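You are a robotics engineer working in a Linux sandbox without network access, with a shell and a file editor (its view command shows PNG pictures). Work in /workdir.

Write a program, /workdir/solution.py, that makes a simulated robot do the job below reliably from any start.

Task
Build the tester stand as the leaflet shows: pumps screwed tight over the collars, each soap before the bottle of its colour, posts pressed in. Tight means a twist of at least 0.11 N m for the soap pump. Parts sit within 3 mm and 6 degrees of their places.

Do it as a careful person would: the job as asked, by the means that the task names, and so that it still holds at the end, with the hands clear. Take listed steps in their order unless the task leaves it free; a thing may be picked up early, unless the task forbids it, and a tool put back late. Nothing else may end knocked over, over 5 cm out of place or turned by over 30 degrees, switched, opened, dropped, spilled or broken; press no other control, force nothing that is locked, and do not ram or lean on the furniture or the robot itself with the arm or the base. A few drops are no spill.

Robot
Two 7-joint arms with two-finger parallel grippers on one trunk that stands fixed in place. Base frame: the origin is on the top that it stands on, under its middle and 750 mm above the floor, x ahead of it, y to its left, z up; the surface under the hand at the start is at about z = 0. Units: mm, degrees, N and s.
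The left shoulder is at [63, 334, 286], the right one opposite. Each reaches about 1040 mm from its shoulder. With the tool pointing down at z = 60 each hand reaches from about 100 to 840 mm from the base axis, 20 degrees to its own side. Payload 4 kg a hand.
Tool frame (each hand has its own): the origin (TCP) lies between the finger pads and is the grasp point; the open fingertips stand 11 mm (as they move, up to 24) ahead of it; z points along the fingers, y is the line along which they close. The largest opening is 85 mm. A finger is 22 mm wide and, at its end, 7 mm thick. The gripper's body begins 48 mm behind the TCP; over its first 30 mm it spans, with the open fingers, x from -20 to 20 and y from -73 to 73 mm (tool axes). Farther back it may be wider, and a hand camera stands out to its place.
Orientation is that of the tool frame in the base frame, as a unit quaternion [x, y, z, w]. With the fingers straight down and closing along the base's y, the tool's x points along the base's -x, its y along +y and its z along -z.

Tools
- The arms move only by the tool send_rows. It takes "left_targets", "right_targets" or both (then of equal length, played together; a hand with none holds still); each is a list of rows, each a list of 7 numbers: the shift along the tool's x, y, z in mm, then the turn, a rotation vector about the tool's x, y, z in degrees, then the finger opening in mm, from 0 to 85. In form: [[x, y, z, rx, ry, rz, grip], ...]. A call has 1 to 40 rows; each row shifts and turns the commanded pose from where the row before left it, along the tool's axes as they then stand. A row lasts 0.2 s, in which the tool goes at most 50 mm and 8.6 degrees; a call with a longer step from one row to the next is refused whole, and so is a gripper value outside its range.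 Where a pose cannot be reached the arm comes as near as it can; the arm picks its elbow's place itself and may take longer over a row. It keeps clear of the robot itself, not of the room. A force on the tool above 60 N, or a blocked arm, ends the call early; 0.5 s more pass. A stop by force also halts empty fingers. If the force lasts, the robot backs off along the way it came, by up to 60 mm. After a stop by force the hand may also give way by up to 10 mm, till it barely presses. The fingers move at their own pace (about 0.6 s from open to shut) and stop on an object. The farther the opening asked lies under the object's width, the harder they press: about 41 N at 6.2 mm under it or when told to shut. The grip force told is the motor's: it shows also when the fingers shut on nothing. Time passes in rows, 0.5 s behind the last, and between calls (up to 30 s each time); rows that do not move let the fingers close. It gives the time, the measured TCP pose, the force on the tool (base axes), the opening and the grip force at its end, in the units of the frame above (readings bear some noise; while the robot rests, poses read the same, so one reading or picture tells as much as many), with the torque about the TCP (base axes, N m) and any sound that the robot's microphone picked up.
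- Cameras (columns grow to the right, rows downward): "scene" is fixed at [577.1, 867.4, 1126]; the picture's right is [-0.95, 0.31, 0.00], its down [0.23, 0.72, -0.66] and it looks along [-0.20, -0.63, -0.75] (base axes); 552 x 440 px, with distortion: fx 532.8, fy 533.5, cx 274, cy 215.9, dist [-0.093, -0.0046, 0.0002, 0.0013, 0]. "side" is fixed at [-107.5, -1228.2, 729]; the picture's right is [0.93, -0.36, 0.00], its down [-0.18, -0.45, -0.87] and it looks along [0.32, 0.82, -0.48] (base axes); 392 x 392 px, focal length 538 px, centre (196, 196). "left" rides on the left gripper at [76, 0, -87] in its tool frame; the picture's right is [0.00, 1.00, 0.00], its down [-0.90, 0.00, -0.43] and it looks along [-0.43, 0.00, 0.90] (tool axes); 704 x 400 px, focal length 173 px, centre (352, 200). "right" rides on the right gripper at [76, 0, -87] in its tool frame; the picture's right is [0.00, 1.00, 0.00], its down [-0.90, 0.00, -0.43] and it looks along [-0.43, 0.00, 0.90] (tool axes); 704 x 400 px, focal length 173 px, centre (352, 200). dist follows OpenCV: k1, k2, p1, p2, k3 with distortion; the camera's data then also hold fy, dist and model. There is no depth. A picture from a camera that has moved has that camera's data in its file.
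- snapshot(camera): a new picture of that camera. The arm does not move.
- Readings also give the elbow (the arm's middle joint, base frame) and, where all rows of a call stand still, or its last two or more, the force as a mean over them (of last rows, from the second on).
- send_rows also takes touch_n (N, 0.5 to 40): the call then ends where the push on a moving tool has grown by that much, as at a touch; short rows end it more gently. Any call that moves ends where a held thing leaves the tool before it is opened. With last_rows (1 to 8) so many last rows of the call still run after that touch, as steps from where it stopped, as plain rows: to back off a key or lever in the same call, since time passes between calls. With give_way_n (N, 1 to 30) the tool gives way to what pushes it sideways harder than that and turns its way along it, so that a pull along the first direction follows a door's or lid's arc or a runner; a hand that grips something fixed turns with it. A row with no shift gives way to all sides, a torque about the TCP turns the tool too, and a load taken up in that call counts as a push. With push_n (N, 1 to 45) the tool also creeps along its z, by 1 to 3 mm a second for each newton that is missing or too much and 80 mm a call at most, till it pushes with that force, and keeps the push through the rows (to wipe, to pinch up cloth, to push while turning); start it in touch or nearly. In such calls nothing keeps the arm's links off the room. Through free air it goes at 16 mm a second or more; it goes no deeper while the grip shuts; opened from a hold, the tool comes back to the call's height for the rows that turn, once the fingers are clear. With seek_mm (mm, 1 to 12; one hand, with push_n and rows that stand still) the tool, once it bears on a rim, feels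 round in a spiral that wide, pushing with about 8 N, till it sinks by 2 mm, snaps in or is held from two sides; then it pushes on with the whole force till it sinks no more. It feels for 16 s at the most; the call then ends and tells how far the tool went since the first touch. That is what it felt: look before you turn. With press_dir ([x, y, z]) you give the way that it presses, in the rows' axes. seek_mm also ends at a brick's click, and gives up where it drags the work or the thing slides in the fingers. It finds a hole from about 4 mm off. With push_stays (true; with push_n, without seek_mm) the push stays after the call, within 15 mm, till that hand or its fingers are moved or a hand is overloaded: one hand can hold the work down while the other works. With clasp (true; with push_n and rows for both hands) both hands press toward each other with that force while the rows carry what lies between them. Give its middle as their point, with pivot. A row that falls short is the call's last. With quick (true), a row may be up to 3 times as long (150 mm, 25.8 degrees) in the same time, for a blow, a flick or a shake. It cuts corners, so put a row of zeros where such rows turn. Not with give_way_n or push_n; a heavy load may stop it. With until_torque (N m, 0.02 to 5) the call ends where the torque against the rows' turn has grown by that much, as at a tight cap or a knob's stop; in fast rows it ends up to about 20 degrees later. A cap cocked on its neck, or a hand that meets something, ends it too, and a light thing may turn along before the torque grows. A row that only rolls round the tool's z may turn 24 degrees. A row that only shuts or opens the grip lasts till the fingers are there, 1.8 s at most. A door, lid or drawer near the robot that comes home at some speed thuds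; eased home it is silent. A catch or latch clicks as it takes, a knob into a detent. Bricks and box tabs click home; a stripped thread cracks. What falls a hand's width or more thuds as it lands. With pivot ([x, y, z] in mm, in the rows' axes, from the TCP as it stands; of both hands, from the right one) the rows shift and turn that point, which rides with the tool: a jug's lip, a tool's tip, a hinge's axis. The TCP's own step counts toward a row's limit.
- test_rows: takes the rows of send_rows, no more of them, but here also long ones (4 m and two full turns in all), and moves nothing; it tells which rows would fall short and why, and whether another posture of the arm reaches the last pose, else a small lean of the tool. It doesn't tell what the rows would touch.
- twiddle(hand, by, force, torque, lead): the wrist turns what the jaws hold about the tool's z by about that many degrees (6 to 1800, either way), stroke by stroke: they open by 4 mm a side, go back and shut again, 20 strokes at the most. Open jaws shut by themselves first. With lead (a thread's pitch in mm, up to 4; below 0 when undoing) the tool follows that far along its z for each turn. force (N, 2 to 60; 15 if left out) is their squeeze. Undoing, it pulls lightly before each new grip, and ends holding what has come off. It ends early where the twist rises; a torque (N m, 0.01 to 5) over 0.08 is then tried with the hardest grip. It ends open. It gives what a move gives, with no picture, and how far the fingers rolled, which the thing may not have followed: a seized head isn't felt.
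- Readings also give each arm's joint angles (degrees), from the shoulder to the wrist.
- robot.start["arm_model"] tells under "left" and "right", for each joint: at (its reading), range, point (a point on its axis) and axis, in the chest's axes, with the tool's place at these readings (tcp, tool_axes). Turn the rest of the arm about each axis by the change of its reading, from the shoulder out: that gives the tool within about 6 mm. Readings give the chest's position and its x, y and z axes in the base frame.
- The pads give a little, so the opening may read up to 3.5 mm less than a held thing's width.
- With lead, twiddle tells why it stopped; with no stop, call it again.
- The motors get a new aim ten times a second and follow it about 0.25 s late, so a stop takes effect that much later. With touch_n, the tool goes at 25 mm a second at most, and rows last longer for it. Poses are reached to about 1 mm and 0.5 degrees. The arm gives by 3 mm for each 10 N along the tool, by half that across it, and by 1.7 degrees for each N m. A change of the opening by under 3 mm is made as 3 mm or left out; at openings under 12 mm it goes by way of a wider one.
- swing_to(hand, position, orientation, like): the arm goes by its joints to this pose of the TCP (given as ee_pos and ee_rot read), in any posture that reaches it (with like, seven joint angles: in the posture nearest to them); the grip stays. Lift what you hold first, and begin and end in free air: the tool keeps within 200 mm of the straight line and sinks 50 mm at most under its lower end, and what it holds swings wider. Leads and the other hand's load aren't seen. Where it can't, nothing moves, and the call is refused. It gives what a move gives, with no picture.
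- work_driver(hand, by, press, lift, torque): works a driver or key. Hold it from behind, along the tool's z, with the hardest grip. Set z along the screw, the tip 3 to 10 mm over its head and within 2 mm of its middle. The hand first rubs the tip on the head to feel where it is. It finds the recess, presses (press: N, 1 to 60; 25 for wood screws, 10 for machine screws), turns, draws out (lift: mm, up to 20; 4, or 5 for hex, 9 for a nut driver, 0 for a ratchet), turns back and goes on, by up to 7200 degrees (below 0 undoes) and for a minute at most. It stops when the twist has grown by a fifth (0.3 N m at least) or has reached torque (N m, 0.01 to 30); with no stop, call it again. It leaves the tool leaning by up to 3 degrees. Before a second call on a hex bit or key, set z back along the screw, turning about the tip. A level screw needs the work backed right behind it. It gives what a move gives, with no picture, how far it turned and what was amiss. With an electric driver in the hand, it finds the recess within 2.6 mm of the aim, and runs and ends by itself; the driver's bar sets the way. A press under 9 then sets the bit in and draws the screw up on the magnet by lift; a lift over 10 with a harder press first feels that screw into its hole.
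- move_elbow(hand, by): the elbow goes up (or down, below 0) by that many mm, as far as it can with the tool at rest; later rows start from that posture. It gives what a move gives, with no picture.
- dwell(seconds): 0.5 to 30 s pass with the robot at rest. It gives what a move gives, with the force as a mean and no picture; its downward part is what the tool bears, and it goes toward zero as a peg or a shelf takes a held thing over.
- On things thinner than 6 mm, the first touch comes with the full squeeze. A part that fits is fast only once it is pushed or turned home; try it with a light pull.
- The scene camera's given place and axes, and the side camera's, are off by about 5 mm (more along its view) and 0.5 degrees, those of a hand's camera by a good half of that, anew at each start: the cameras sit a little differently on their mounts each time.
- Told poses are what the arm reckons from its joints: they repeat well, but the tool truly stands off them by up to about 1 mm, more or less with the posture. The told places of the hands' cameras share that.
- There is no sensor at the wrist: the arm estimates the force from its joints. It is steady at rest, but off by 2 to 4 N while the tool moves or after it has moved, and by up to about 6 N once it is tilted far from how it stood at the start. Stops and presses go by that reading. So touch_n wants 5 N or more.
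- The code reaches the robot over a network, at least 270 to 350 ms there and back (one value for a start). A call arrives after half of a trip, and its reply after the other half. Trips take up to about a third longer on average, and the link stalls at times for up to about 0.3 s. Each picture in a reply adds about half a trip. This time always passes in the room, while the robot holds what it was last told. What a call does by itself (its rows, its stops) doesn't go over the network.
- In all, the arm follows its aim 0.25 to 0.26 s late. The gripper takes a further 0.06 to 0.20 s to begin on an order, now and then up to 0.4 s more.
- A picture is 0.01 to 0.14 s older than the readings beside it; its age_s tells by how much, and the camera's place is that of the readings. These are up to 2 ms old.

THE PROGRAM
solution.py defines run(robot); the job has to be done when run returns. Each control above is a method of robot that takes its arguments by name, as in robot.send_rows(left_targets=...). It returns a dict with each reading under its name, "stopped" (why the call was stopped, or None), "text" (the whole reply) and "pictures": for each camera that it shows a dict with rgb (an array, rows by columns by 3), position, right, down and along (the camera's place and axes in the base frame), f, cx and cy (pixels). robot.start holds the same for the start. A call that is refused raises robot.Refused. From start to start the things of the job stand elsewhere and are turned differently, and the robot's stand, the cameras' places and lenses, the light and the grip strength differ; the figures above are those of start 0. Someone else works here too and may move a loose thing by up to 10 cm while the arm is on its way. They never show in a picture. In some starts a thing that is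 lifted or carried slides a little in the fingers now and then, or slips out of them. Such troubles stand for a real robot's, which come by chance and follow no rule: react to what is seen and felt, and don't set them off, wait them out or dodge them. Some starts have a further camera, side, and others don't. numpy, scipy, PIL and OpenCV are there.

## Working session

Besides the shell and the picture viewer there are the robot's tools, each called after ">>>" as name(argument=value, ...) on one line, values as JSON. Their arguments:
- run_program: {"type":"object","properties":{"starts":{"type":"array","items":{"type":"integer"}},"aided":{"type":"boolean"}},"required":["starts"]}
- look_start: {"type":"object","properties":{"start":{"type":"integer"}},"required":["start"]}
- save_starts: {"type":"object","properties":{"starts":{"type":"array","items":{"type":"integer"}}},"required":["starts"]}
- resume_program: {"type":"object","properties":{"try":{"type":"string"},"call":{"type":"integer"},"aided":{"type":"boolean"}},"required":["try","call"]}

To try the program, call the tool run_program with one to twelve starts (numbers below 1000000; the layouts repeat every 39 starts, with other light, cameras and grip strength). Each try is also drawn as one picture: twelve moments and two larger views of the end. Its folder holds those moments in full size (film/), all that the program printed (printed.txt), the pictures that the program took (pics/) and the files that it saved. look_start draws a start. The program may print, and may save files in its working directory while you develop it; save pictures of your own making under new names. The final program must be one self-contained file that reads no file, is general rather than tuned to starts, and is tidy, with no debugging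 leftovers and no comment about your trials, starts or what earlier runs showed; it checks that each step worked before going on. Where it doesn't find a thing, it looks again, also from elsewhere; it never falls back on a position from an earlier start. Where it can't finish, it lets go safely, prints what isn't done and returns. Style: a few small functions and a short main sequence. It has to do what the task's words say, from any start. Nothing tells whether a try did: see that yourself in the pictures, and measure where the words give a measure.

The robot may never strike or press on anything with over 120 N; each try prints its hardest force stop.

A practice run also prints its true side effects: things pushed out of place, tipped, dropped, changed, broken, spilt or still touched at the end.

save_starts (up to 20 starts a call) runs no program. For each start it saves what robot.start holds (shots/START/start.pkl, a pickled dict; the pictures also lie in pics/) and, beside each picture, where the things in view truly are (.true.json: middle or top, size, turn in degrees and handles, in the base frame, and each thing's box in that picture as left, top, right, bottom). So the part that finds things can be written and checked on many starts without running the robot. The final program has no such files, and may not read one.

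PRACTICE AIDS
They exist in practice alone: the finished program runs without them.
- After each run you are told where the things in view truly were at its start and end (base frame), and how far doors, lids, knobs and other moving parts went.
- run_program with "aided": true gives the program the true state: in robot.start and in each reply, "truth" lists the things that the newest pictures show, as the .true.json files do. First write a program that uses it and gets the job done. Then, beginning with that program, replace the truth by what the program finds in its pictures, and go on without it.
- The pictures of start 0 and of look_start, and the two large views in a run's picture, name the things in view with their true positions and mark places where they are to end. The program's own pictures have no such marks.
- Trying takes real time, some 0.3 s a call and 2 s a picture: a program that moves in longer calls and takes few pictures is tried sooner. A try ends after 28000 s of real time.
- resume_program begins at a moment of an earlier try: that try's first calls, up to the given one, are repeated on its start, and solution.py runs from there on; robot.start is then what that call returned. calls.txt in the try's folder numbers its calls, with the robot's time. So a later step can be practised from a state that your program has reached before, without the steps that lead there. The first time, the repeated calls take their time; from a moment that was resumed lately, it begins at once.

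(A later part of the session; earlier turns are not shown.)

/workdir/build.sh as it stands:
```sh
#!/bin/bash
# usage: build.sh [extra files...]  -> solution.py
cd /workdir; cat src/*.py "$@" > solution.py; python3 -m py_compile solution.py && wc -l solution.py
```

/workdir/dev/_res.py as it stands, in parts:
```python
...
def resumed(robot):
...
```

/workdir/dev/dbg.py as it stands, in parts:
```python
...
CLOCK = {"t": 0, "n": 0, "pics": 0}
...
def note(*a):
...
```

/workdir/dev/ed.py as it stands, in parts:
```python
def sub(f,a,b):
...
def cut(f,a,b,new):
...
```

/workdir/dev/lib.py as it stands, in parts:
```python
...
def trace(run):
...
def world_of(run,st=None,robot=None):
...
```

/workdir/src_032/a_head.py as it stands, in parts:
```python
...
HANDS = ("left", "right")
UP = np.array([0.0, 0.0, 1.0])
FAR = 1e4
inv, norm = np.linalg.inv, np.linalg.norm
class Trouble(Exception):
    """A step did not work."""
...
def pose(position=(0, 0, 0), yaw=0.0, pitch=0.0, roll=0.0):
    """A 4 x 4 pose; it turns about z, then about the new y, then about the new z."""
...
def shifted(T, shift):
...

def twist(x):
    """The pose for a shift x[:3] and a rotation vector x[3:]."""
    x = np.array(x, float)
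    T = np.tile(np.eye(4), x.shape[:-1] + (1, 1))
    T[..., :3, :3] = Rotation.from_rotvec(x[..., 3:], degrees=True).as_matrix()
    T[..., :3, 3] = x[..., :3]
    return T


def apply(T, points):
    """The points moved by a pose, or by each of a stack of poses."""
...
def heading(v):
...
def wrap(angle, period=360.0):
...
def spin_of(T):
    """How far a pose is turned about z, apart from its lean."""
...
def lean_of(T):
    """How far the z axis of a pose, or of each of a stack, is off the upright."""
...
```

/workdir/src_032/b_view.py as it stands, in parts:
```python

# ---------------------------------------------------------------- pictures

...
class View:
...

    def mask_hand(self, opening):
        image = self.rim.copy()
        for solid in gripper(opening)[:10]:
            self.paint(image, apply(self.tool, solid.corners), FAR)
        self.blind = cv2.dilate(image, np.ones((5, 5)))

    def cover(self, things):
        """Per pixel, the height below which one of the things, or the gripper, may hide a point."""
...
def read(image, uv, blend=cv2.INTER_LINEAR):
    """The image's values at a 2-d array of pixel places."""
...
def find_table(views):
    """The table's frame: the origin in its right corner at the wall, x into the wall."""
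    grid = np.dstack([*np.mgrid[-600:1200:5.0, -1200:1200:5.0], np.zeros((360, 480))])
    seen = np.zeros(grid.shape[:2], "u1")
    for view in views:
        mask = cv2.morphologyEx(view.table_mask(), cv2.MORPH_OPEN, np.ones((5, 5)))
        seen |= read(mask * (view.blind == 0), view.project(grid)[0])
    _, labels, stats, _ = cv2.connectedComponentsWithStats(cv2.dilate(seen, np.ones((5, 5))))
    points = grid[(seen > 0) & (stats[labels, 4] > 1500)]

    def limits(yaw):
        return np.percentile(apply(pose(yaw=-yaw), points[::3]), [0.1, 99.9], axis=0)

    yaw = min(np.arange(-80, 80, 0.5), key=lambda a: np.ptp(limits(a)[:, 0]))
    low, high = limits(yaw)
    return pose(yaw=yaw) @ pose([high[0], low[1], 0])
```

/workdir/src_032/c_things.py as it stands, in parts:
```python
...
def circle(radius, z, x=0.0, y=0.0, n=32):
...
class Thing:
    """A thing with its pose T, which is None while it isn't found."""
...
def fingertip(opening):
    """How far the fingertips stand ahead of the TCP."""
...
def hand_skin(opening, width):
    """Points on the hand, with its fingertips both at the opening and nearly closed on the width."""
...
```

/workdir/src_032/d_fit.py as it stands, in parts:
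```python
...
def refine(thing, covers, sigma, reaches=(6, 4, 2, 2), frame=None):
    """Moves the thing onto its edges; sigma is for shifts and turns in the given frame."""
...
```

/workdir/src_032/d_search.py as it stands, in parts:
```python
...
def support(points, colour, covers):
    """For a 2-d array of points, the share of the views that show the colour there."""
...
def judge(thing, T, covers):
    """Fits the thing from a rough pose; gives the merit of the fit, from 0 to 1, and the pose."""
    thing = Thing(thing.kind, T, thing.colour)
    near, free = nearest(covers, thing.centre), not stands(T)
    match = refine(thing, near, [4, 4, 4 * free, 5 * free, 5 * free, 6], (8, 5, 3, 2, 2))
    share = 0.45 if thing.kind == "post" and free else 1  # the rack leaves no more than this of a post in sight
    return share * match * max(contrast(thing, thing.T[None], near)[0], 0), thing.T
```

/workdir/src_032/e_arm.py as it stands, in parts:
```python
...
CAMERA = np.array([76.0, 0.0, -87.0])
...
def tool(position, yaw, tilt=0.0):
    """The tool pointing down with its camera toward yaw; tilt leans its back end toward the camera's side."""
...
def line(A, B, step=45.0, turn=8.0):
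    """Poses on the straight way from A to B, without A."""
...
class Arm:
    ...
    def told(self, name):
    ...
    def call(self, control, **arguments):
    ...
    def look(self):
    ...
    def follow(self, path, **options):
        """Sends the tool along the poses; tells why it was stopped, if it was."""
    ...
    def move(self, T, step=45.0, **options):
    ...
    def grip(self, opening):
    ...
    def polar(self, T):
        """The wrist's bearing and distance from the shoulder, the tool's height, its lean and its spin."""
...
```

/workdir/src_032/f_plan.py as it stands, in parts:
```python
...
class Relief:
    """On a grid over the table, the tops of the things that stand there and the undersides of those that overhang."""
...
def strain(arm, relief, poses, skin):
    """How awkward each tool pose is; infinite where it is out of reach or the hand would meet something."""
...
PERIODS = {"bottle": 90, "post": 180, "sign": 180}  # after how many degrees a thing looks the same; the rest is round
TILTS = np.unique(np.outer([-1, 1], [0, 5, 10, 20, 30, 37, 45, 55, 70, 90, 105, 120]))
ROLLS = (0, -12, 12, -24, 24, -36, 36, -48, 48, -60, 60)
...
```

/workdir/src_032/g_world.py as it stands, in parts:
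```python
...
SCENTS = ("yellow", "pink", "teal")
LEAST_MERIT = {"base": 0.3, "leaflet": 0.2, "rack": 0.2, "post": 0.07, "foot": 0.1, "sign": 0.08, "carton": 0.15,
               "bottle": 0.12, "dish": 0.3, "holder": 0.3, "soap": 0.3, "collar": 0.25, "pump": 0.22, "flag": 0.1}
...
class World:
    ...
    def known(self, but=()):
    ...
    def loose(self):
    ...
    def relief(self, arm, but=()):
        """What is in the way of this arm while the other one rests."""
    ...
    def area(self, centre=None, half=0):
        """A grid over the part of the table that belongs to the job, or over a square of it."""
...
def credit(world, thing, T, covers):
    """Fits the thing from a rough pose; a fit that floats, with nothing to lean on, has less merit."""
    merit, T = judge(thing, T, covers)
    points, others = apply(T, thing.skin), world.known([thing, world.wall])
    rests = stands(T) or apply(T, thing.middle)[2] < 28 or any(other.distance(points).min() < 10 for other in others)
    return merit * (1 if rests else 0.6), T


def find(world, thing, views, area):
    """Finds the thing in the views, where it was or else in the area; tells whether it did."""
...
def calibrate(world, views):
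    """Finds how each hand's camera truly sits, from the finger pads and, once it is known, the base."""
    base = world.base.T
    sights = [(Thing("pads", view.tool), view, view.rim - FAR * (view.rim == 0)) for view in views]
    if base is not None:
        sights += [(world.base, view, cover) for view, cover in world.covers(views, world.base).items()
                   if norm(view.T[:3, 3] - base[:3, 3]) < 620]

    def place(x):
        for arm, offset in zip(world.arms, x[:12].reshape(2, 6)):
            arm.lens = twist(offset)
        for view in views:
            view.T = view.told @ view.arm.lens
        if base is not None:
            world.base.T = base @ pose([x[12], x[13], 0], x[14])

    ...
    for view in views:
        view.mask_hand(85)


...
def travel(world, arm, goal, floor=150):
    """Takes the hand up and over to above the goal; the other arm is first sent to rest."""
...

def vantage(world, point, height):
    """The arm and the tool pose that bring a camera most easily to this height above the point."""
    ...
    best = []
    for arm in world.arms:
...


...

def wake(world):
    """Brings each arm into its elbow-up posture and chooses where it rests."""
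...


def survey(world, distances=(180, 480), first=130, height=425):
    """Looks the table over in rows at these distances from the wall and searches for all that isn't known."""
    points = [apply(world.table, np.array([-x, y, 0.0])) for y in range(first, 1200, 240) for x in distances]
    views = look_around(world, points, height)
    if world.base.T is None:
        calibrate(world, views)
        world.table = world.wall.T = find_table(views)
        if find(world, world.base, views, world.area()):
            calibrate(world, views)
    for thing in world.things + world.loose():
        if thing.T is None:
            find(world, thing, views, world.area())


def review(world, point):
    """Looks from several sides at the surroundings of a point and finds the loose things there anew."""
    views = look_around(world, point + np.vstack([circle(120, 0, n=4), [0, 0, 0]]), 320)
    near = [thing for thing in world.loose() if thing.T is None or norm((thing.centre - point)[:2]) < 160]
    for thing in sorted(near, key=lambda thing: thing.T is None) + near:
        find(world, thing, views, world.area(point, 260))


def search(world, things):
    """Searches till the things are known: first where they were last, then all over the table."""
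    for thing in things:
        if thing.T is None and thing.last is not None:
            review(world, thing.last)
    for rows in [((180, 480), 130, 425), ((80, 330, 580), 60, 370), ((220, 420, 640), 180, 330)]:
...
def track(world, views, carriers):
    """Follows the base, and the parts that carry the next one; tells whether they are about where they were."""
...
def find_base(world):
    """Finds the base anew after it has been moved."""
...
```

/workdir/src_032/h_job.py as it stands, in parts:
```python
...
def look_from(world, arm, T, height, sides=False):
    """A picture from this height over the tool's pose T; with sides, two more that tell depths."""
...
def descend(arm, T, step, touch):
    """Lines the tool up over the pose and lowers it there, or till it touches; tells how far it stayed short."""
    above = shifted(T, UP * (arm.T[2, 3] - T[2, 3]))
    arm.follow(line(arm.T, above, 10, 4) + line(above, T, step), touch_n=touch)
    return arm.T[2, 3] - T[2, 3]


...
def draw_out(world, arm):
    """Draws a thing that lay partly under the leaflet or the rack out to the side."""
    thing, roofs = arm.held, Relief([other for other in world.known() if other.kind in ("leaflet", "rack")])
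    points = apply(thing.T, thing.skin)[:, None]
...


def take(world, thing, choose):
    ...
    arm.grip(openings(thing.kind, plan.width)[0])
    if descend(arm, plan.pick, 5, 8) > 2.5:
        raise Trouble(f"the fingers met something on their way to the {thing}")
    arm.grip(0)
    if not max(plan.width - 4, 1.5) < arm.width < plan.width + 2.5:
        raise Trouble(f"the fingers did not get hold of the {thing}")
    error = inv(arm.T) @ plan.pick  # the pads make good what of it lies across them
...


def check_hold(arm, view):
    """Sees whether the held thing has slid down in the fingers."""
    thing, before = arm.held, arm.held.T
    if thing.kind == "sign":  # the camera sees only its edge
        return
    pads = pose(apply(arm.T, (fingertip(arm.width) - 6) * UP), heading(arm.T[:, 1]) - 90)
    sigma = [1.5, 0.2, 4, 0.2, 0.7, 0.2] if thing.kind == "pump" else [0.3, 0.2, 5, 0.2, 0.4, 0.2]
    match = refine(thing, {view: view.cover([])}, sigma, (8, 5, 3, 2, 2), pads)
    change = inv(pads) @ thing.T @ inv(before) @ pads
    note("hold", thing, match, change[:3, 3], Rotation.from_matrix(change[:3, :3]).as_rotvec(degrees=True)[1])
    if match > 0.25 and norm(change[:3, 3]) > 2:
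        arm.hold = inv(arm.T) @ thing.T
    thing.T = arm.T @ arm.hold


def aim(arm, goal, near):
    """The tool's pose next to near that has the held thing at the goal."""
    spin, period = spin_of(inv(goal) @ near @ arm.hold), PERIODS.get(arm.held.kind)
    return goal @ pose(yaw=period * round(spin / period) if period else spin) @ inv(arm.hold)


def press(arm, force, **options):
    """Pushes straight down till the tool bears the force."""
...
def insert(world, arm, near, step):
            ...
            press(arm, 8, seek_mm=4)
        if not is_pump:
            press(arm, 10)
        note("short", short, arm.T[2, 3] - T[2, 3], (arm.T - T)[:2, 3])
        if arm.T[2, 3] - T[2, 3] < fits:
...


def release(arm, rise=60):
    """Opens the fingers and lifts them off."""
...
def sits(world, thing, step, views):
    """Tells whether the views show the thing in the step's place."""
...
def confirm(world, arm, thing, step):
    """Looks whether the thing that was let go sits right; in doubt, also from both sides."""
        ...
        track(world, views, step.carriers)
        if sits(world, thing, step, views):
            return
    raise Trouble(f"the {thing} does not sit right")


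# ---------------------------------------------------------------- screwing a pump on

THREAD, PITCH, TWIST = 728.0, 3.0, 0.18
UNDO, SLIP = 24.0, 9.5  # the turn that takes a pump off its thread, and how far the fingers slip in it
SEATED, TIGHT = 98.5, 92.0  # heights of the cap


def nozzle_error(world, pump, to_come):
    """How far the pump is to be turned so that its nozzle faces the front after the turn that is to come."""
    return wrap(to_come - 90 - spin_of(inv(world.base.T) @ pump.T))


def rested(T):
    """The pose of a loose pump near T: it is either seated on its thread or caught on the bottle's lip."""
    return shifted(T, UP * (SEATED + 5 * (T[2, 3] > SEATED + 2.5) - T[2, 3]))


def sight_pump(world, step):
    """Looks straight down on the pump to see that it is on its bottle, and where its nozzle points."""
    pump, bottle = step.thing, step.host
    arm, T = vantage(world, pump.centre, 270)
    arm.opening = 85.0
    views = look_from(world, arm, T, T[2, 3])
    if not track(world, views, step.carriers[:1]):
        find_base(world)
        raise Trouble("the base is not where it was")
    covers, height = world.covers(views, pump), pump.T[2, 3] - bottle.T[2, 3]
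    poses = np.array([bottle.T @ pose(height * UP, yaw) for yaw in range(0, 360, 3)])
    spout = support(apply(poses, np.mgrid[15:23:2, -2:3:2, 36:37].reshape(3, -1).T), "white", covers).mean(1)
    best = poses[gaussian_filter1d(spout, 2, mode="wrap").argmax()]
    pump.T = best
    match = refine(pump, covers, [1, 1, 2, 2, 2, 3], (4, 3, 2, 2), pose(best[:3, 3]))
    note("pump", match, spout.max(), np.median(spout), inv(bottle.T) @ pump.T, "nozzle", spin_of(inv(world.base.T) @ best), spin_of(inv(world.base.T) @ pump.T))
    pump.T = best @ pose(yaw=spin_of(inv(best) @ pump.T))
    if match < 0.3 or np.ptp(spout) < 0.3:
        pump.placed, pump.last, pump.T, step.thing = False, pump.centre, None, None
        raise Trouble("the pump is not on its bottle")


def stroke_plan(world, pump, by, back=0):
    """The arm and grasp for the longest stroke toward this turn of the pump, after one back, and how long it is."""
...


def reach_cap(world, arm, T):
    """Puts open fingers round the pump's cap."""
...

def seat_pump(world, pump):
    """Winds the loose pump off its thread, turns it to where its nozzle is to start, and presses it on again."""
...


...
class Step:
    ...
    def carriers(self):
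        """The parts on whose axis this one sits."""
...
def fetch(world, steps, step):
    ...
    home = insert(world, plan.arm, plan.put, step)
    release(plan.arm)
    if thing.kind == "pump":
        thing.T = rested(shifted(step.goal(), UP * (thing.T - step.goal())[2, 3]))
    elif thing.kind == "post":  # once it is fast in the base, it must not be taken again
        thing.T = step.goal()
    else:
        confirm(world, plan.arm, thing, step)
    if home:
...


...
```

```bash
cd /workdir; cat dev/p3.py dev/h2.py dev/w.py dev/trk.py; ls runs | tail -40; df -h /workdir | tail -1
```

```text
exec(open('/workdir/dev/lib.py').read())
import re
for run in sys.argv[1:]:
    L=open(f'/workdir/runs/{run}/log.txt').read().splitlines(); tr={s['n']:s for s in trace(run)}; s=run[9:]+': '
    for i,l in enumerate(L):
        if ' seat ' in l: pass
        if ' short ' in l and any(' hold pump' in x for x in L[i-8:i]): s+='| '
        if ' stroke ' in l and 'torque' in l: s+='T '
        if not re.match(r'#\d+ t\d+ c\d+ pump ',l): continue
        n=int(l.split()[0][1:]); st=tr[n]; w=world_of(run,st); v=view_of(run,st,w)
        p=min((t for t in w.things if t.kind=='pump' and t.T is not None and t.placed),key=lambda t:norm((t.centre-v.T[:3,3])[:2]))
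        b=min((t for t in w.things if t.kind=='bottle'),key=lambda t:norm((t.centre-p.centre)[:2])); c=min((t for t in w.things if t.kind=='collar'),key=lambda t:norm((t.centre-p.centre)[:2]))
        note=lambda *a:0
        track(w,[v],[b]); cov=w.covers([v],p); noz=float(l.split()[-1])
        T=b.T.copy(); T=pose([*b.T[:2,3],SEATED+1],spin_of(w.base.T)+noz); p.T=T
        m=refine(p,cov,[1,1,8,3,3,3],(6,4,3,2,2),pose(T[:3,3]))
        a=spin_of(inv(w.base.T)@p.T); tt=[t for t in st['truth'] if 'pump' in t['name'] and norm(np.array(t['centre'][:2])-p.T[:2,3])<9]; bb=[t for t in st['truth'] if 'base' in t['name']]
        s+='%.0f'%(a+90)+('[%.0f] '%wrap(tt[0]['yaw']-bb[0]['yaw']) if tt and bb else ' ')
    print(s)
exec(open('/workdir/dev/lib.py').read())
H=pickle.load(open('/workdir/dev/holds.pkl','rb'))
def mk(h):
    v=View(h['data'],h['table']); v.T=h['VT']; v.tool=h['tool']; v.mask_hand(round(h['width'])); v.name=f"{h['run'][9:]}:{h['n']}"; return v
if __name__=='__main__' and len(sys.argv)<2:
  for h in H:
    v=mk(h); cov={v:v.cover([])}; T=h['tool']
    pads=pose(apply(T,(fingertip(h['width'])-6)*UP),heading(T[:,1])-90); res=[]
    for roll in (0,-6,6):
        for pitch in (0,-7,7,-14,14):
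            t=Thing('pump',pads@twist([0,0,0,roll,pitch,0])@inv(pads)@h['T'])
            m=refine(t,cov,[1.5,.2,4,.7,.7,.2],(6,4,2,2),pads)
            ch=inv(pads)@t.T@inv(h['T'])@pads
            res.append((m,*Rotation.from_matrix(ch[:3,:3]).as_rotvec(degrees=True)[:2],ch[0,3],ch[2,3]))
    b=max(res); z=res[0]
    if h['short']>10 or b[0]>z[0]+.04: print(v.name,'short',h['short'],'tilt',h['tilt'],'lean',round(180-lean_of(T)),'zero %.2f r%.0f p%.0f'%z[:3],'best %.2f r%.0f p%.0f x%.1f z%.1f'%b)
# w.py "run:n,run:n,..." kinds S crop cols [centre kind]
exec(open('/workdir/dev/lib.py').read())
a=sys.argv; kinds=a[2].split(','); S=float(a[3]); crop=int(a[4]); cols=int(a[5]); ims=[]
for item in a[1].split(','):
    if ':' in item: run,n=item.split(':'); run=run.replace('s','_start')
    else: n=item
    w,v=at(run,int(n)); arm=v.arm
    ts=[t for t in w.things if t.T is not None and (t.kind in kinds or 'held' in kinds and t is arm.held)]
    c=apply(v.tool,np.array([0,0,float(a[6]) if len(a)>6 else 60.]))
    v.name=f"{run.split('start')[1]}:{v.name}"
    ims.append(wire(v,bodies(ts),S=S,crop=crop,centre=c))
tile(ims,cols,'/workdir/view/a.png')
import re,sys,numpy as np,pickle
from scipy.spatial.transform import Rotation as R
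for run in sys.argv[1:]:
    rows={'l':[], 'r':[]}; hand=None
    for l in open(f'/workdir/runs/{run}/log.txt'):
        m=re.match(r'\s+\d+ ([lr]) look',l)
        if m: hand=m.group(1)
        m=re.search(r' track ([\d.]+) .*ERR \[([^\]]*)\]',l)
        if m and float(m.group(1))>0.5: rows[hand].append([float(m.group(1))]+[float(x) for x in m.group(2).split()][:2])
    w=pickle.load(open(f'/workdir/runs/{run}/world.pkl','rb'))
    s=run[4:].ljust(8)
    for i,h in enumerate('lr'):
        a=np.array(rows[h]).reshape(-1,3); L=w['arms'][i]['lens']
        s+=f" {h} n{len(a):2d} m{a[:,0].mean():.2f} mean {a[:,1].mean():4.1f} {a[:,2].mean():4.1f} sd {a[:,1].std():.1f} {a[:,2].std():.1f}" if len(a) else f' {h} -'
        s+=" t"+str(L[:3,3].round(1)).replace(' ',',').replace(',,',',')
    print(s)
027_start30
027_start4
028_start0
028_start1
028_start10
028_start12
028_start15
028_start22
028_start23
028_start28
028_start29
028_start3
028_start4
028_start5
029_start3
030_start3
031_start11
031_start19
031_start2
031_start21
031_start24
031_start25
031_start26
031_start27
031_start30
031_start31
031_start32
031_start9
032_start0
032_start1
032_start10
032_start12
032_start33
032_start34
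032_start35
032_start36
032_start37
032_start38
032_start4
032_start5
/dev/vda        252G  5.9G   76G   8% /
```

```bash
cd /workdir; cat > dev/s2.py <<'EOF'
exec(open('/workdir/dev/lib.py').read())
import re
rows=[]
def vec(s): return np.array([float(x) for x in s.split()])
for run in sys.argv[1:]:
    L=open(f'/workdir/runs/{run}/log.txt').read().splitlines(); TR=trace(run); tr={s['n']:s for s in TR}
    for i,l in enumerate(L):
        m=re.match(r'#(\d+) .* sits (\w+ soap) ',l)
        if not m: continue
        st=tr[int(m.group(1))]; w=world_of(run,st); th=next(t for t in w.things if repr(t)==m.group(2))
        place=np.array([(-106,-34,38)[SCENTS.index(th.colour)],-62.6])
        bb=[t for t in st['truth'] if 'base' in t['name']]; tt=[t for t in st['truth'] if 'round' in t['name'] and norm(np.array(t['centre'])-th.centre)<9]
        if not bb or not tt: continue
        yaw=spin_of(w.base.T); yaw=np.clip(yaw,*(yaw+wrap(bb[0]['yaw']-yaw)+np.array([-.5,.5])))
        R=pose(yaw=yaw)[:2,:2]
        true=np.array(tt[0]['centre'][:2])-bb[0]['centre'][:2]-R@place
        j=max(k for k in range(i) if ' short ' in L[k]); sh=vec(re.search(r'\[([^\]]*)\]',L[j]).group(1)); short=float(L[j].split()[4])
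        k=max(k for k in range(j) if ' track ' in L[k]); e=re.search(r'ERR \[([^\]]*)\]',L[k]); 
        if not e: continue
        te=vec(e.group(1))[:2]; ho=vec(re.search(r'\[([^\]]*)\]',L[k+1]).group(1)) if ' host ' in L[k+1] else np.zeros(2)
        p=max(k for k in range(j) if ' plan ' in L[k]); e=re.search(r'ERR \[([^\]]*)\]',L[p])
        if not e: continue
        pe=vec(e.group(1))[:2]; pst=tr[int(L[p].split()[0][1:])]; PT=pst['arms'][HANDS.index(pst['hand'])]['T']
        T=st['arms'][HANDS.index(st['hand'])]['T']; A=T[:2,:2]/norm(T[:2,:2],axis=0); PA=PT[:2,:2]/norm(PT[:2,:2],axis=0)
        r=np.r_[true@A,te@A,ho@A,sh@A,pe@PA,short,180-lean_of(T)]; rows.append(r)
        if norm(true)>2: print(run[4:],th.colour,st['hand'][0],'true',r[:2],'track',r[2:4],'host',r[4:6],'drift',r[6:8],'pick',r[8:10],'short',short,'lean',round(r[11]))
a=np.array(rows); np.set_printoptions(precision=2); print(len(a)); print(a.mean(0)); print(a.std(0))
for ax in (0,1):
    X=np.c_[a[:,[2+ax,4+ax,6+ax,8+ax]],np.ones(len(a))]; c=np.linalg.lstsq(X,a[:,ax],rcond=None)[0]; print(c,(a[:,ax]-X@c).std())
EOF
python3 dev/s2.py $(ls runs | grep -E '^03[12]')
```

```text
start27 yellow l true [1.1 1.7] track [0.6 1.1] host [-0.  -0.1] drift [0.  0.4] pick [0.1 0.9] short 0.0 lean 4
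start12 yellow r true [ 2.4 -1.1] track [ 1.6 -0.9] host [0. 0.] drift [0.6 0.1] pick [ 0.2 -0.7] short 0.2 lean 5
start33 pink l true [-2.6 -0.5] track [-0.4 -0.8] host [0.  0.1] drift [-0.8  0.1] pick [ 0.2 -0. ] short -0.2 lean 5
start34 teal r true [-1.7  1.2] track [-0.5  1.2] host [0. 0.] drift [ 0.1 -0.1] pick [ 0.4 -0.5] short 0.4 lean 0
start37 pink r true [ 0.  -3.7] track [ 1.9 -3.3] host [0. 0.] drift [ 0.5 -0.7] pick [ 2.2 -0.7] short 2.4 lean 0
start37 teal r true [ 1.2 -1.7] track [ 1.1 -2.4] host [-0.   0.1] drift [0. 0.] pick [-0.9 -2.2] short 1.0 lean 5
72
[ 0.1  -0.08  0.35 -0.05  0.01 -0.01  0.29 -0.01  0.55 -0.01  0.09  5.81]
[1.   0.9  0.78 0.82 0.03 0.08 0.55 0.43 0.68 0.62 0.56 7.87]
[ 0.83 -0.25  1.02 -0.59 -0.15] 0.5703491749096558
[ 0.83  1.5   1.09 -0.1  -0.01] 0.4134113265147294
```

```bash
cd /workdir; python3 dev/end.py $(ls runs | grep -E '^03[12]') | awk '{print $1,$(NF-1),$NF, $0}' | tail -30 | cut -c1-150 | awk '{$1=$2=$3=""; print}' | tail -8; python3 dev/end.py $(ls runs | grep -E '^03[12]') | grep start | awk '{printf "%s ", $NF}'; echo; grep -h "plan sign" runs/032*/log.txt | grep -o "ERR \[[^]]*\]" | awk 'NR%2==0' | tr '\n' ' '; grep -h -A6 "plan sign" runs/032_start0/log.txt | tail -3;  grep -h "sits sign" runs/03[12]*/log.txt | cut -d' ' -f6-
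```

```text
   032_start4 bot 1.9,1.1,0.3 col 1.4,1.0,1.5 dis 0.6,0.9,0.3 rou 0.9,2.4,0.3 hol 1.0 sig 1.5
   032_start5 bot 0.0,0.0,0.0 col 1.4,0.0,0.0 dis 0.6,0.6,0.6 rou 0.4,1.9,1.1 hol 1.0 sig 0.0
   bottle [-0.09 -0.04] [0.42 0.48]
   collar [-0.05 -0.01] [0.78 0.76]
   dish [-0.19 -0.09] [0.68 0.67]
   round [-0.29 0.38] [1.07 0.95]
   holder [-0.18 0.03] [0.66 0.87]
   sign [0.03 0.2 ] [1.46 0.5 ]
0.4 1.2 1.0 1.5 0.2 0.2 0.0 2.2 1.1 2.2 0.2 0.3 1.3 0.0 1.0 2.0 1.4 0.0 1.5 1.2 3.8 3.6 1.5 0.0 
ERR [-0.4 -1.1  0. ] ERR [ 0.2 -0.2  0. ] ERR [ 0.7 -0.7  0. ] ERR [-0.3  0.3  0. ] ERR [0.1 0.6 0. ] ERR [-0.1  0.7  0. ] ERR [-0.5 -0.1  0. ] ERR [ 1.6 -0.1  0. ] ERR [1.5 1.  0. ] ERR [1.  0.1 0. ] ERR [0.7 0.3 0. ] ERR [-0.7 -0.5  0. ]   562 t1888 r send_ {'touch_n': 9} [464.1 -372.4 115.4 yaw -90.1 lean 4.9] w2.7 F[-0.6 -0.9 -1.7] q3 23 q7 -60 
  563 t1896 r send_  [249.5 -108.8 246.2 yaw 83.9 lean 4.8] w2.7 F[ 0.5 -2.1 -0.7] q3 -17 q7 29 
  564 r look
0.73 ERR [0.7 1.  0.5] tilt 0 0.38 0.77 0.78 [-0.  -0.4  0.5]
0.62 ERR [-1.9  1.3 -3.5] tilt 0 0.35 4.10 1.82 [ 1.4  1.7 -3.5]
0.60 ERR [-1.8  1.2 -4.2] tilt 0 0.34 4.65 1.90 [ 1.5  2.1 -4.2]
0.55 ERR [-0.3  1.3  0.4] tilt 0 0.24 1.41 0.68 [1.3 1.  0.4]
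0.81 ERR [-0.5  1.  -0.4] tilt 0 0.36 0.41 0.49 [ 0.2 -0.2 -0.4]
0.72 ERR [-0.8 -0.3  0.3] tilt 0 0.45 0.48 0.22 [-0.3 -0.3  0.3]
0.68 ERR [-0.3 -0.6  0.8] tilt 0 0.43 1.20 0.39 [-0.7 -0.6  0.9]
0.63 ERR [ 0.9  0.1 -0.2] tilt 0 0.39 0.90 1.99 [ 1.6  0.9 -0.2]
0.63 ERR [ 0.3  0.6 -0.3] tilt 0 0.31 1.27 0.22 [-0.8 -1.  -0.3]
0.67 ERR [-0.6  0.3 -0.1] tilt 0 0.39 0.80 0.35 [ 0.6 -0.6 -0.1]
0.66 ERR [-0.8  0.5 -1.9] tilt 0 0.39 2.09 1.68 [ 0.7 -1.2 -1.9]
0.58 ERR [-0.8  0.8 -3.1] tilt 0 0.33 3.85 1.84 [ 1.6  2.  -3.1]
0.68 ERR [-0.   0.5  0.2] tilt 0 0.38 1.72 0.69 [1.7 0.8 0.2]
0.61 ERR [-0.5 -0.6 -1.8] tilt 0 0.35 1.94 2.30 [-1.   1.1 -1.8]
0.78 ERR [ 0.2  0.2 -0.3] tilt 0 0.44 0.84 0.23 [ 0.3  0.7 -0.3]
0.76 ERR [-0.2  0.5 -0.8] tilt 0 0.40 0.72 0.50 [-0.1 -0.9 -0.8]
0.70 ERR [ 0.6  0.  -0.4] tilt 0 0.37 0.52 0.47 [-0.4 -0.5 -0.4]
0.53 ERR [ 0.6 -0.4  1.1] tilt 0 0.27 1.13 0.80 [-0.2  0.4  1.1]
0.66 ERR [-0.6  0.6 -3. ] tilt 0 0.25 1.48 2.42 [ 1.   1.4 -3. ]
0.80 ERR [ 0.2  0.2 -0.8] tilt 0 0.42 1.24 0.16 [ 1.3 -0.3 -0.8]
0.67 ERR [ 0.1  0.1 -4.3] tilt 0 0.40 1.91 1.91 [ 0.3  2.1 -4.3]
0.72 ERR [-0.5 -0.1  0.4] tilt 0 0.41 0.88 0.38 [-0.5  0.8  0.4]
0.77 ERR [ 0.2  0.  -0.1] tilt 0 0.32 0.31 0.33 [-0.1  0.4 -0.1]
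0.63 ERR [-0.3  0.1 -1.2] tilt 0 0.39 1.00 1.38 [ 0.2  0.6 -1.2]
0.73 ERR [1.1 0.3 1.1] tilt 0 0.46 2.85 0.32 [-2.4  1.   1.1]
0.73 ERR [-0.3  1.1 -0.1] tilt 0 0.47 0.75 0.40 [ 0.7  0.7 -0.1]
0.66 ERR [ 0.1 -0.9  0.2] tilt 0 0.39 0.26 0.45 [-0.  -0.2  0.2]
```

```bash
cd /workdir; cat > /tmp/e1.py <<'EOF'
exec(open('/workdir/dev/ed.py').read())
# ---- calibration
cut('g_world.py','def vantage(world','def wake(world)','''def vantage(world, point, height, arms=None, spins=(0, -70, 70)):
    """The arm and the tool pose that bring a camera most easily to this height above the point."""
    spots = point * [1, 1, 0] + np.vstack([[height * UP]] + [circle(radius, height, n=8) for radius in (70, 150, 260)])
    best = []
    for arm in arms or world.arms:
        poses = np.array([[tool(spot, heading(spot - arm.shoulder) + spin) @ pose(-CAMERA) for spin in spins]
                          for spot in spots])
        cost = strain(arm, world.relief(arm), poses, hand_skin(85, 85) * [1.2, 1.2, 1])
        cost += norm((spots - point)[:, :2], axis=1)[:, None] / 100 + abs(norm((point - arm.shoulder)[:2]) - 480) / 500
        best.append((cost.min() + 0.3 * (arm is not world.active), arm, poses.reshape(-1, 4, 4)[cost.argmin()]))
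    return min(best, key=lambda option: option[0])[1:]


def visit(world, stops):
    """Pictures from those of the (arm, tool pose) stops that the hands get to."""
    views = []
    for arm, T in sorted(stops, key=lambda stop: stop[0] is not world.active):
        with suppress(Trouble):
            arm.opening = arm.opening if arm.held else 85.0
            travel(world, arm, T, T[2, 3])
            views.append(arm.look())
    return views


def look_around(world, points, height):
    """Pictures from this height above the points."""
    stops = [vantage(world, point, height) for point in points]
    return visit(world, sorted(stops, key=lambda stop: -stop[0].side * stop[0].polar(stop[1])[0]))


''')
cut('g_world.py','def survey(world','def review(world','''def survey(world, distances=(180, 480), first=130, height=425):
    """Looks the table over in rows at these distances from the wall and searches for all that isn't known."""
    points = [apply(world.table, np.array([-x, y, 0.0])) for y in range(first, 1200, 240) for x in distances]
    views, fresh = look_around(world, points, height), world.base.T is None
    if fresh:
        calibrate(world, views)
        world.table = world.wall.T = find_table(views)
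        if find(world, world.base, views, world.area()):
            calibrate(world, views)
    for thing in world.things + world.loose():
        if thing.T is None:
            find(world, thing, views, world.area())
    if fresh and world.base.T is not None:
        sharpen(world, views)


def sharpen(world, views):
    """Calibrates anew with close-ups of the base from all round, and fits what was found in the views again."""
    stops = [vantage(world, world.base.centre, 250, [arm], [spin]) for arm in world.arms for spin in (-120, 0, 120)]
    views = views + visit(world, stops)
    calibrate(world, views)
    for thing in world.known([world.base]):
        if thing.kind in LEAST_MERIT:
            thing.T = judge(thing, thing.T, world.covers(views, thing))[1]


''')
sub('g_world.py','''    for view in views:
        view.mask_hand(85)
''','''    for view in views:
        view.mask_hand(view.opening)
''')
sub('g_world.py','''    sights = [(Thing("pads", view.tool), view, view.rim - FAR * (view.rim == 0)) for view in views]
''','''    sights = [(Thing("pads", view.tool), view, view.rim - FAR * (view.rim == 0)) for view in views if view.opening > 84]
''')
sub('b_view.py','''    def mask_hand(self, opening):
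        image = self.rim.copy()
''','''    def mask_hand(self, opening):
        image, self.opening = self.rim.copy(), opening
''')
sub('g_world.py','''    points, others = apply(T, thing.skin), world.known([thing, world.wall])
''','''    points, others = apply(T, thing.skin), world.known([thing, world.wall])
    if thing.kind == "pump" and lean_of(T) < 20:  # it stays upright only with its tube in something
        others = [other for other in others if other.kind in ("rack", "bottle")]
''')
# ---- judge
sub('d_search.py','''    share = 0.45 if thing.kind''','''    lowest = min(apply(thing.T, np.vstack([solid.corners for solid in thing.solids])), key=lambda point: point[2])
    if free and abs(lowest[2]) < 6:  # it rests on the table
        thing.T = shifted(thing.T, -lowest[2] * UP)
        match = refine(thing, near, [3, 3, 0, 2, 2, 2], (4, 2, 2), pose(lowest * [1, 1, 0]))
    share = 0.45 if thing.kind''')
sub('f_plan.py','55, 70, 90,','55, 70, 80, 90,')
sub('h_job.py','''    """Draws a thing that lay partly under the leaflet or the rack out to the side."""
    thing, roofs = arm.held, Relief([other for other in world.known() if other.kind in ("leaflet", "rack")])''',
'''    """Draws a thing that lay partly under the leaflet, the rack or an arm's column out to the side."""
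    thing, roofs = arm.held, Relief([other for other in world.known() if other.kind in ("leaflet", "rack", "column")])''')
sub('h_job.py','''    if descend(arm, plan.pick, 5, 8) > 2.5:
        raise Trouble(f"the fingers met something on their way to the {thing}")
''','''    extra = 2 * (thing.kind == "pump" and plan.width < 6)  # a thin tube is easily missed
    if descend(arm, shifted(plan.pick, -extra * UP), 5, 8) > 2.5 + extra:
        raise Trouble(f"the fingers met something on their way to the {thing}")
''')
cut('h_job.py','def check_hold','def aim(','''def check_hold(arm, view):
    """Sees whether the held thing has slid down in the fingers, or a pump sits askew between them."""
    thing, before = arm.held, arm.held.T
    if thing.kind == "sign":  # the camera sees only its edge
        return
    pads, fits = pose(apply(arm.T, (fingertip(arm.width) - 6) * UP), heading(arm.T[:, 1]) - 90), []
    sigma = [1.5, 0.2, 4, 0.7, 0.7, 0.2] if thing.kind == "pump" else [0.3, 0.2, 5, 0.2, 0.4, 0.2]
    for skew in (0, -6, 6) if thing.kind == "pump" else (0,):
        thing.T = pads @ twist([0, 0, 0, skew, 0, 0]) @ inv(pads) @ before
        match = refine(thing, {view: view.cover([])}, sigma, (8, 5, 3, 2, 2), pads)
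        fits.append((match - 0.1 * (skew != 0), skew, thing.T))
    match, skew, T = max(fits, key=lambda fit: fit[0])
    change = inv(pads) @ T @ inv(before) @ pads
    thing.T = T
    note("hold", thing, match, change[:3, 3], Rotation.from_matrix(change[:3, :3]).as_rotvec(degrees=True)[:2], skew)
    if match > 0.25 and (skew or norm(change[:3, 3]) > 2):
        arm.hold = inv(arm.T) @ T
    thing.T = arm.T @ arm.hold


''')
sub('h_job.py','''        if not is_pump:
            press(arm, 10)
''','''        if not is_pump and (short > 1 or step.kind not in ("soap", "sign")):  # a push lets these two drift
            press(arm, 10)
''')
sub('h_job.py','''        if sits(world, thing, step, views):
            return
    raise Trouble(f"the {thing} does not sit right")
''','''        if sits(world, thing, step, views):
            return views
    raise Trouble(f"the {thing} does not sit right")


def centre_sign(world, arm, sign, step, grasp):
    """Slides the sign along its slots till it is seen in their middle; grasp is the pose in which it was let go."""
    for _ in range(3):
        covers = world.covers(confirm(world, arm, sign, step), sign)
        goal = sign.T
        refine(sign, covers, [3, 3, 0, 0, 0, 1])
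        beside, sign.T = (inv(goal) @ sign.T)[0, 3], goal
        note("beside", beside)
        if abs(beside) < 1.5:
            return
        arm.grip(20)
        if descend(arm, grasp, 5, 8) < 2.5:
            arm.grip(0)
            arm.move(shifted(arm.T, -beside * goal[:3, 0]), touch_n=9)
        release(arm)
''')
sub('h_job.py','''    release(plan.arm)
    if thing.kind == "pump":
        thing.T = rested(shifted(step.goal(), UP * (thing.T - step.goal())[2, 3]))
    elif thing.kind == "post":  # once it is fast in the base, it must not be taken again
        thing.T = step.goal()
    else:
''','''    grasp = plan.arm.T
    release(plan.arm)
    if thing.kind in ("pump", "post"):  # their fit is felt; once they are fast they must not be taken again
        thing.T = step.goal()
    elif thing.kind == "sign":
        centre_sign(world, plan.arm, thing, step, grasp)
    else:
''')
cut('h_job.py','def rested(T)','def stroke_plan','''def sight_pump(world, step):
    """Looks straight down on the pump to see where its nozzle points and, if it is loose, how high it rests."""
    pump, bottle = step.thing, step.host
    arm, T = vantage(world, pump.centre, 270)
    arm.opening = 85.0
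    views = look_from(world, arm, T, T[2, 3])
    if not track(world, views, step.carriers[:1]):
        find_base(world)
        raise Trouble("the base is not where it was")
    covers, axis = world.covers(views, pump), bottle.T[:3, 3] * [1, 1, 0]
    height = SEATED + 1 if is_loose(pump) else pump.T[2, 3]
    poses = np.array([pose(axis + height * UP, yaw) for yaw in range(0, 360, 3)])
    spout = support(apply(poses, np.mgrid[15:23:2, -2:3:2, 36:37].reshape(3, -1).T), "white", covers).mean(1)
    seen = Thing("pump", poses[gaussian_filter1d(spout, 2, mode="wrap").argmax()])
    match = refine(seen, covers, [1, 1, 8, 3, 3, 3], (6, 4, 3, 2, 2), pose(axis + height * UP))
    if is_loose(pump):
        height = CAUGHT if seen.T[2, 3] > SEATED + 3.1 or lean_of(seen.T) > 4 else SEATED
    pump.T = pose(axis + height * UP, spin_of(seen.T))
    note("pump", match, spout.max(), np.median(spout), shifted(seen.T, -axis), height, "nozzle", spin_of(inv(world.base.T) @ pump.T))


''')
sub('h_job.py','''SEATED, TIGHT = 98.5, 92.0  # heights of the cap
''','''CAUGHT, SEATED, TIGHT = 103.5, 98.5, 92.0  # heights of the cap: on the bottle's lip, on its thread, screwed down


def is_loose(pump):
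    return pump.T[2, 3] > SEATED - 0.01
''')
cut('h_job.py','def seat_pump','# ------------------------','''def grip_cap(world, arm, T, step):
    """Takes hold of the pump's cap; where there is none, the pump counts as lost."""
    reach_cap(world, arm, T)
    arm.grip(0)
    arm.opening, pump = 0.0, step.thing
    if arm.width < 25 and is_loose(pump):
        pump.placed, pump.last, pump.T, step.thing = False, pump.centre, None, None
    if not 25 < arm.width < 31:
        raise Trouble("the fingers did not get hold of the pump's cap")


def leave_cap(arm):
    arm.opening = 44.0
    release(arm, 50)


def seat_pump(world, step):
    """Winds the loose pump off its thread, turns it to where its nozzle is to start, and presses it on again."""
    pump = step.thing
    arm, T, by = stroke_plan(world, pump, nozzle_error(world, pump, THREAD) + SLIP, UNDO)
    grip_cap(world, arm, T, step)
    start = arm.T[2, 3]
    turns = np.r_[np.arange(6, UNDO, 2), np.linspace(UNDO, by, int(abs(by - UNDO) / 8) + 2)]
    arm.follow([shifted(T, min(rise, 9) * UP) @ pose(yaw=-turn) for rise, turn in enumerate(turns)])
    descend(arm, shifted(T @ pose(yaw=-by), -9 * UP), 2, 6)
    z = arm.T[2, 3]
    press(arm, 8, seek_mm=3)
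    note("seat", by, z - start, arm.T[2, 3] - start, (arm.T - T)[:2, 3])
    pump.T = pump.T @ pose(yaw=by - SLIP)
    leave_cap(arm)
    sight_pump(world, step)


def tighten(world, pump):
    """Screws the pump down, stroke by stroke, till the wrist feels it tight."""
    total = 0
    for _ in range(10):
        arm, T, by = stroke_plan(world, pump, -180)
        reach_cap(world, arm, T)
        stopped = arm.call("twiddle", hand=arm.hand, by=max(float(-by), 6), force=15, torque=TWIST, lead=PITCH)
        rolled = abs(arm.reading["fingers rolled"])
        pump.T = pump.T @ pose(-UP * min(PITCH * rolled / 360, pump.T[2, 3] - TIGHT), -rolled)
        total += rolled
        note("stroke", by, rolled, total, stopped, (arm.T - T)[:3, 3])
        arm.opening = float(arm.told("width"))
        arm.follow(line(arm.T, shifted(arm.T, 50 * UP), 12))
        if stopped and "torque" in stopped:
            return
    raise Trouble("the pump does not get tight")


def unscrew(world, step):
    """Winds the tight pump back to the start of its thread."""
    pump, left = step.thing, THREAD + SLIP
    pump.T = shifted(pump.T, UP * (TIGHT - pump.T[2, 3]))
    while left > 1:
        arm, T, by = stroke_plan(world, pump, min(left, 180))
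        grip_cap(world, arm, T, step)
        arm.follow([T @ pose(-UP * PITCH * turn / 360, -turn) for turn in np.linspace(0, by, int(by / 8) + 2)])
        pump.T, left = pump.T @ pose(UP * PITCH * by / 360, by), left - by
        note("undo", by, left, arm.told("wrist_force"), arm.told("wrist_torque"))
        leave_cap(arm)
    pump.T = shifted(pump.T, UP * (SEATED - pump.T[2, 3]))


def screw(world, step):
    """Screws the pump tight; where its nozzle then misses the front, it is undone and started anew."""
    pump = step.thing
    for attempt in range(3):
        if attempt:
            unscrew(world, step)
        sight_pump(world, step)
        for _ in range(4 if is_loose(pump) else 0):
            seat_pump(world, step)
            if abs(nozzle_error(world, pump, THREAD)) < 3 and pump.T[2, 3] < SEATED + 1:
                break
        tighten(world, pump)
        sight_pump(world, step)
        if abs(nozzle_error(world, pump, 0)) < 5:
            return
    print(f"{step}: the nozzle stays off the front")


''')
sub('h_job.py','''    arm.grip(0)
    arm.opening, pump = 0.0, step.thing
''','''    arm.grip(0)
    pump = step.thing
''')
EOF
python3 /tmp/e1.py && ./build.sh dev/dbg.py dev/cap.py; grep -n "rested" src/*.py
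```

```text
1825 solution.py
```

```bash
cd /workdir; cat > /tmp/e2.py <<'EOF'
exec(open('/workdir/dev/ed.py').read())
sub('h_job.py','''    raise Trouble("the pump does not get tight")
''','''    pump.T = at_height(pump.T, SEATED)  # it can't be on its thread
    raise Trouble("the pump does not get tight")
''')
sub('h_job.py','''    pump.T = shifted(pump.T, UP * (TIGHT - pump.T[2, 3]))
''','''    pump.T = at_height(pump.T, TIGHT)
''')
sub('h_job.py','''    pump.T = shifted(pump.T, UP * (SEATED - pump.T[2, 3]))
''','''    pump.T = at_height(pump.T, SEATED)
''')
sub('h_job.py','''    above = shifted(T, UP * (arm.T[2, 3] - T[2, 3]))
''','''    above = at_height(T, arm.T[2, 3])
''')
sub('a_head.py','''def twist(x):''','''def at_height(T, height):
    return shifted(T, UP * (height - T[2, 3]))


def twist(x):''')
EOF
python3 /tmp/e2.py; grep -nE "^#.* (pump|stroke|seat|sits sign|short) " runs/032_start0/log.txt | sed -n '7,24p;$p' | cut -c1-170; tail -22 runs/032_start0/log.txt | cut -c1-150
```

```text
173:#94 t293 c54 short -0.10 -0.20  [0.8 0.1]
205:#111 t338 c61 short -0.20 -0.30  [0.4 0.7]
237:#128 t381 c67 short -0.20 -0.30  [0.7 0.3]
244:#131 t385 c69 STEP pump at [-106, 19] [506.7 319.7 17.2 yaw -132.0 lean 78.0]  [inf 5.3 3.4] inf None
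247:#133 t393 c70 find pump 0.62  [507.2 319.6 16.3 yaw -131.5 lean 77.1] moved 1.08 2
248:#133 t393 c71 plan pump [507.2 319.5 15.9 yaw -131.5 lean 77.0]  3.20 right [498.0 304.8 33.9 yaw 41.1 lean 24.5] [306.9 -231.1 119.3 yaw -51.1 lean 55.0] 28.70
255:#139 t403 c72 find pump 0.61  [507.9 319.9 18.5 yaw -131.7 lean 77.6] moved 2.68 2
256:#139 t403 c73 plan pump [507.8 319.9 18.5 yaw -131.7 lean 77.6]  3.21 right [498.5 305.0 36.3 yaw 40.9 lean 25.1] [306.9 -231.1 119.3 yaw -51.1 lean 55.0] 28.70
263:#145 t424 c73 hold pump 0.29  [ 0.4  0.4 -2.3] -0.11
268:#147 t427 c73 hold pump 0.39  [0.5 0.  1.2] -0.13
272:#148 t435 c73 short 3.32 3.32  [-0.9  0.8]
280:#153 t453 c74 pump 0.72 0.99  0.00 [1.9 2.1 90.9 yaw 55.0 lean 3.0] nozzle 54.00 55.04
287:#159 t489 c75 seat -127.54 0.20  0.00 [ 2.2 -0.7]
294:#163 t498 c76 pump 0.97 0.99  0.00 [0.5 -0.1 89.9 yaw -65.2 lean 1.6] nozzle -63.00 -65.19
301:#169 t532 c77 seat -7.31 0.40  0.50 [-1.6 -0.4]
308:#173 t540 c78 pump 0.98 0.99  0.00 [-0.1 -0.0 89.7 yaw -84.9 lean 2.2] nozzle -87.00 -84.93
315:#179 t574 c78 seat 12.43 0.90  0.90 [-1.   1.2]
322:#183 t582 c79 pump 0.97 0.99  0.00 [-0.0 -0.5 89.7 yaw -85.8 lean 1.9] nozzle -87.00 -85.81
924:#576 t1917 c195 sits sign 0.76 ERR [-0.2  0.5 -0.8] tilt 0 0.40 0.72 0.50 [-0.1 -0.9 -0.8]
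  561 t1885 r send_  [464.4 -372.0 70.7 yaw -90.1 lean 5.0] w2.7 F[ 1.3 -0.1 -0.5] q3 20 q7 -57 
  562 t1888 r send_ {'touch_n': 9} [464.1 -372.4 115.4 yaw -90.1 lean 4.9] w2.7 F[-0.6 -0.9 -1.7] q3 23 q7 -60 
  563 t1896 r send_  [249.5 -108.8 246.2 yaw 83.9 lean 4.8] w2.7 F[ 0.5 -2.1 -0.7] q3 -17 q7 29 
  564 r look
#564 t1896 c194 track 0.96 [1.  1.5] ERR [-1.7 -0.3 -0. ] tilt 0 0.13
  565 t1898 r send_ {'touch_n': 8} [248.0 -106.3 223.7 yaw 83.9 lean 4.9] w2.7 F[-0.1 -1.8  0.4] q3 -18 q7 27 
  566 r look
#566 t1898 c194 track 0.95 [ 0.1 -0.3] ERR [-1.4 -0.2 -0. ] tilt 0 -0.01
  567 t1902 r send_ {'touch_n': 6} [248.4 -107.1 201.5 yaw 83.9 lean 5.1] w2.7 F[-1.  -1.3  0.8] q3 -18 q7 25 stopped in row 10 (right hand): the forc
  568 t1904 r send_ {'push_n': 10} [248.8 -106.7 201.5 yaw 83.9 lean 5.1] w2.7 F[-0.8 -2.2  9.3] q3 -18 q7 26 
#568 t1904 c194 short -0.20 -0.20  [0.7 0.4]
  569 t1906 r send_  [248.8 -106.7 201.5 yaw 83.9 lean 5.1] w10.0 F[-1.6 -1.  -0.3] q3 -18 q7 26 
  570 t1908 r send_  [248.3 -106.8 257.5 yaw 83.9 lean 5.0] w10.0 F[-1.8 -1.6 -0.4] q3 -18 q7 28 
  571 t1910 r send_  [317.8 -114.9 257.6 yaw 84.0 lean 5.2] w10.0 F[-0.1 -2.8 -0.1] q3 -14 q7 37 
  572 r look
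  573 t1914 r send_  [178.4 -99.7 257.1 yaw 83.9 lean 5.1] w10.0 F[-0.6 -0.2 -0.2] q3 -23 q7 17 
  574 r look
  575 t1917 r send_  [247.9 -105.7 257.0 yaw 83.9 lean 5.2] w10.0 F[-1.3 -1.5  2.5] q3 -18 q7 28 
  576 r look
#576 t1917 c195 track 0.95 [-0.3 -0.2] ERR [-1.3 -0.5 -0. ] tilt 0 0.03
#576 t1917 c195 sits sign 0.76 ERR [-0.2  0.5 -0.8] tilt 0 0.40 0.72 0.50 [-0.1 -0.9 -0.8]
  577 t1924 r send_  [168.8 -716.1 338.3 yaw -74.3 lean 0.1] w10.0 F[ 0.6 -1.3 -0.5] q3 46 q7 12 
```

```bash
cd /workdir; grep -nE "^#.* (pump|stroke) " runs/032_start0/log.txt | sed -n '12,26p' | cut -c1-170; cat > dev/x4.py <<'EOF'
def run(robot):
    w,steps=resumed(robot); step=steps[6]; pump=step.thing; pump.T=at_height(pump.T,TIGHT)
    sight_pump(w,step)
    for rep in range(2):
        unscrew(w,step); screw(w,step)
        print(rep, nozzle_error(w,pump,0), CLOCK)
EOF
```

```text
294:#163 t498 c76 pump 0.97 0.99  0.00 [0.5 -0.1 89.9 yaw -65.2 lean 1.6] nozzle -63.00 -65.19
308:#173 t540 c78 pump 0.98 0.99  0.00 [-0.1 -0.0 89.7 yaw -84.9 lean 2.2] nozzle -87.00 -84.93
322:#183 t582 c79 pump 0.97 0.99  0.00 [-0.0 -0.5 89.7 yaw -85.8 lean 1.9] nozzle -87.00 -85.81
336:#193 t624 c81 pump 0.99 0.99  0.00 [-0.1 -0.7 89.9 yaw -82.3 lean 1.6] nozzle -84.00 -82.30
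340:#196 t642 c82 stroke -180.00 180.00  180.00 None [0.5 1.1 0.3]
345:#200 t664 c82 stroke -180.00 180.00  360.00 None [-0.7  1.4 -1.2]
350:#204 t686 c83 stroke -180.00 180.00  540.00 None [-0.2  0.8 -1.3]
355:#208 t708 c84 stroke -180.00 180.00  720.00 None [ 0.1  1.7 -2. ]
360:#212 t731 c84 stroke -180.00 12.00  732.00 the twist at the wrist rose to the torque asked for [-0.4  0.7  0.2]
366:#215 t737 c85 pump 0.99 0.99  0.00 [0.3 -0.4 84.2 yaw -90.4 lean 2.2] nozzle -90.00 -90.36
367:#215 t737 c89 STEP pump at [-34, 19] [218.3 255.6 16.1 yaw -127.1 lean 90.6]  [inf 5.8] 6.35 None
371:#218 t760 c91 find pump 0.61  [219.4 256.3 14.3 yaw -127.0 lean 88.6] moved 2.22 2
372:#218 t760 c92 plan pump [218.8 255.5 14.0 yaw -127.0 lean 83.7] ERR [-3.9  1.8  0.3] tilt 90 3.73 right [207.3 240.3 30.1 yaw 53.0 lean 28.7] [297.1 -137.6 119.3 yaw 
377:#222 t768 c93 find pump 0.58  [219.6 256.2 16.2 yaw -126.9 lean 89.0] moved 2.44 2
378:#222 t768 c94 plan pump [219.7 256.4 16.1 yaw -126.9 lean 89.1] ERR [-3.   2.8  3.9] tilt 90 4.40 right [207.3 240.0 30.4 yaw 53.1 lean 34.1] [297.1 -137.6 119.3 yaw 
```

```bash
cd /workdir; python3 dev/res.py 032s0 215 dev/x4.py; grep -E "^21[3-6]" runs/032_start0/calls.txt | cut -c1-100
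```

```text
1853 solution.py
state of 215
213 733.2 s send_rows
214 736.9 s send_rows
215 737.3 s snapshot
216 750.3 s send_rows
```

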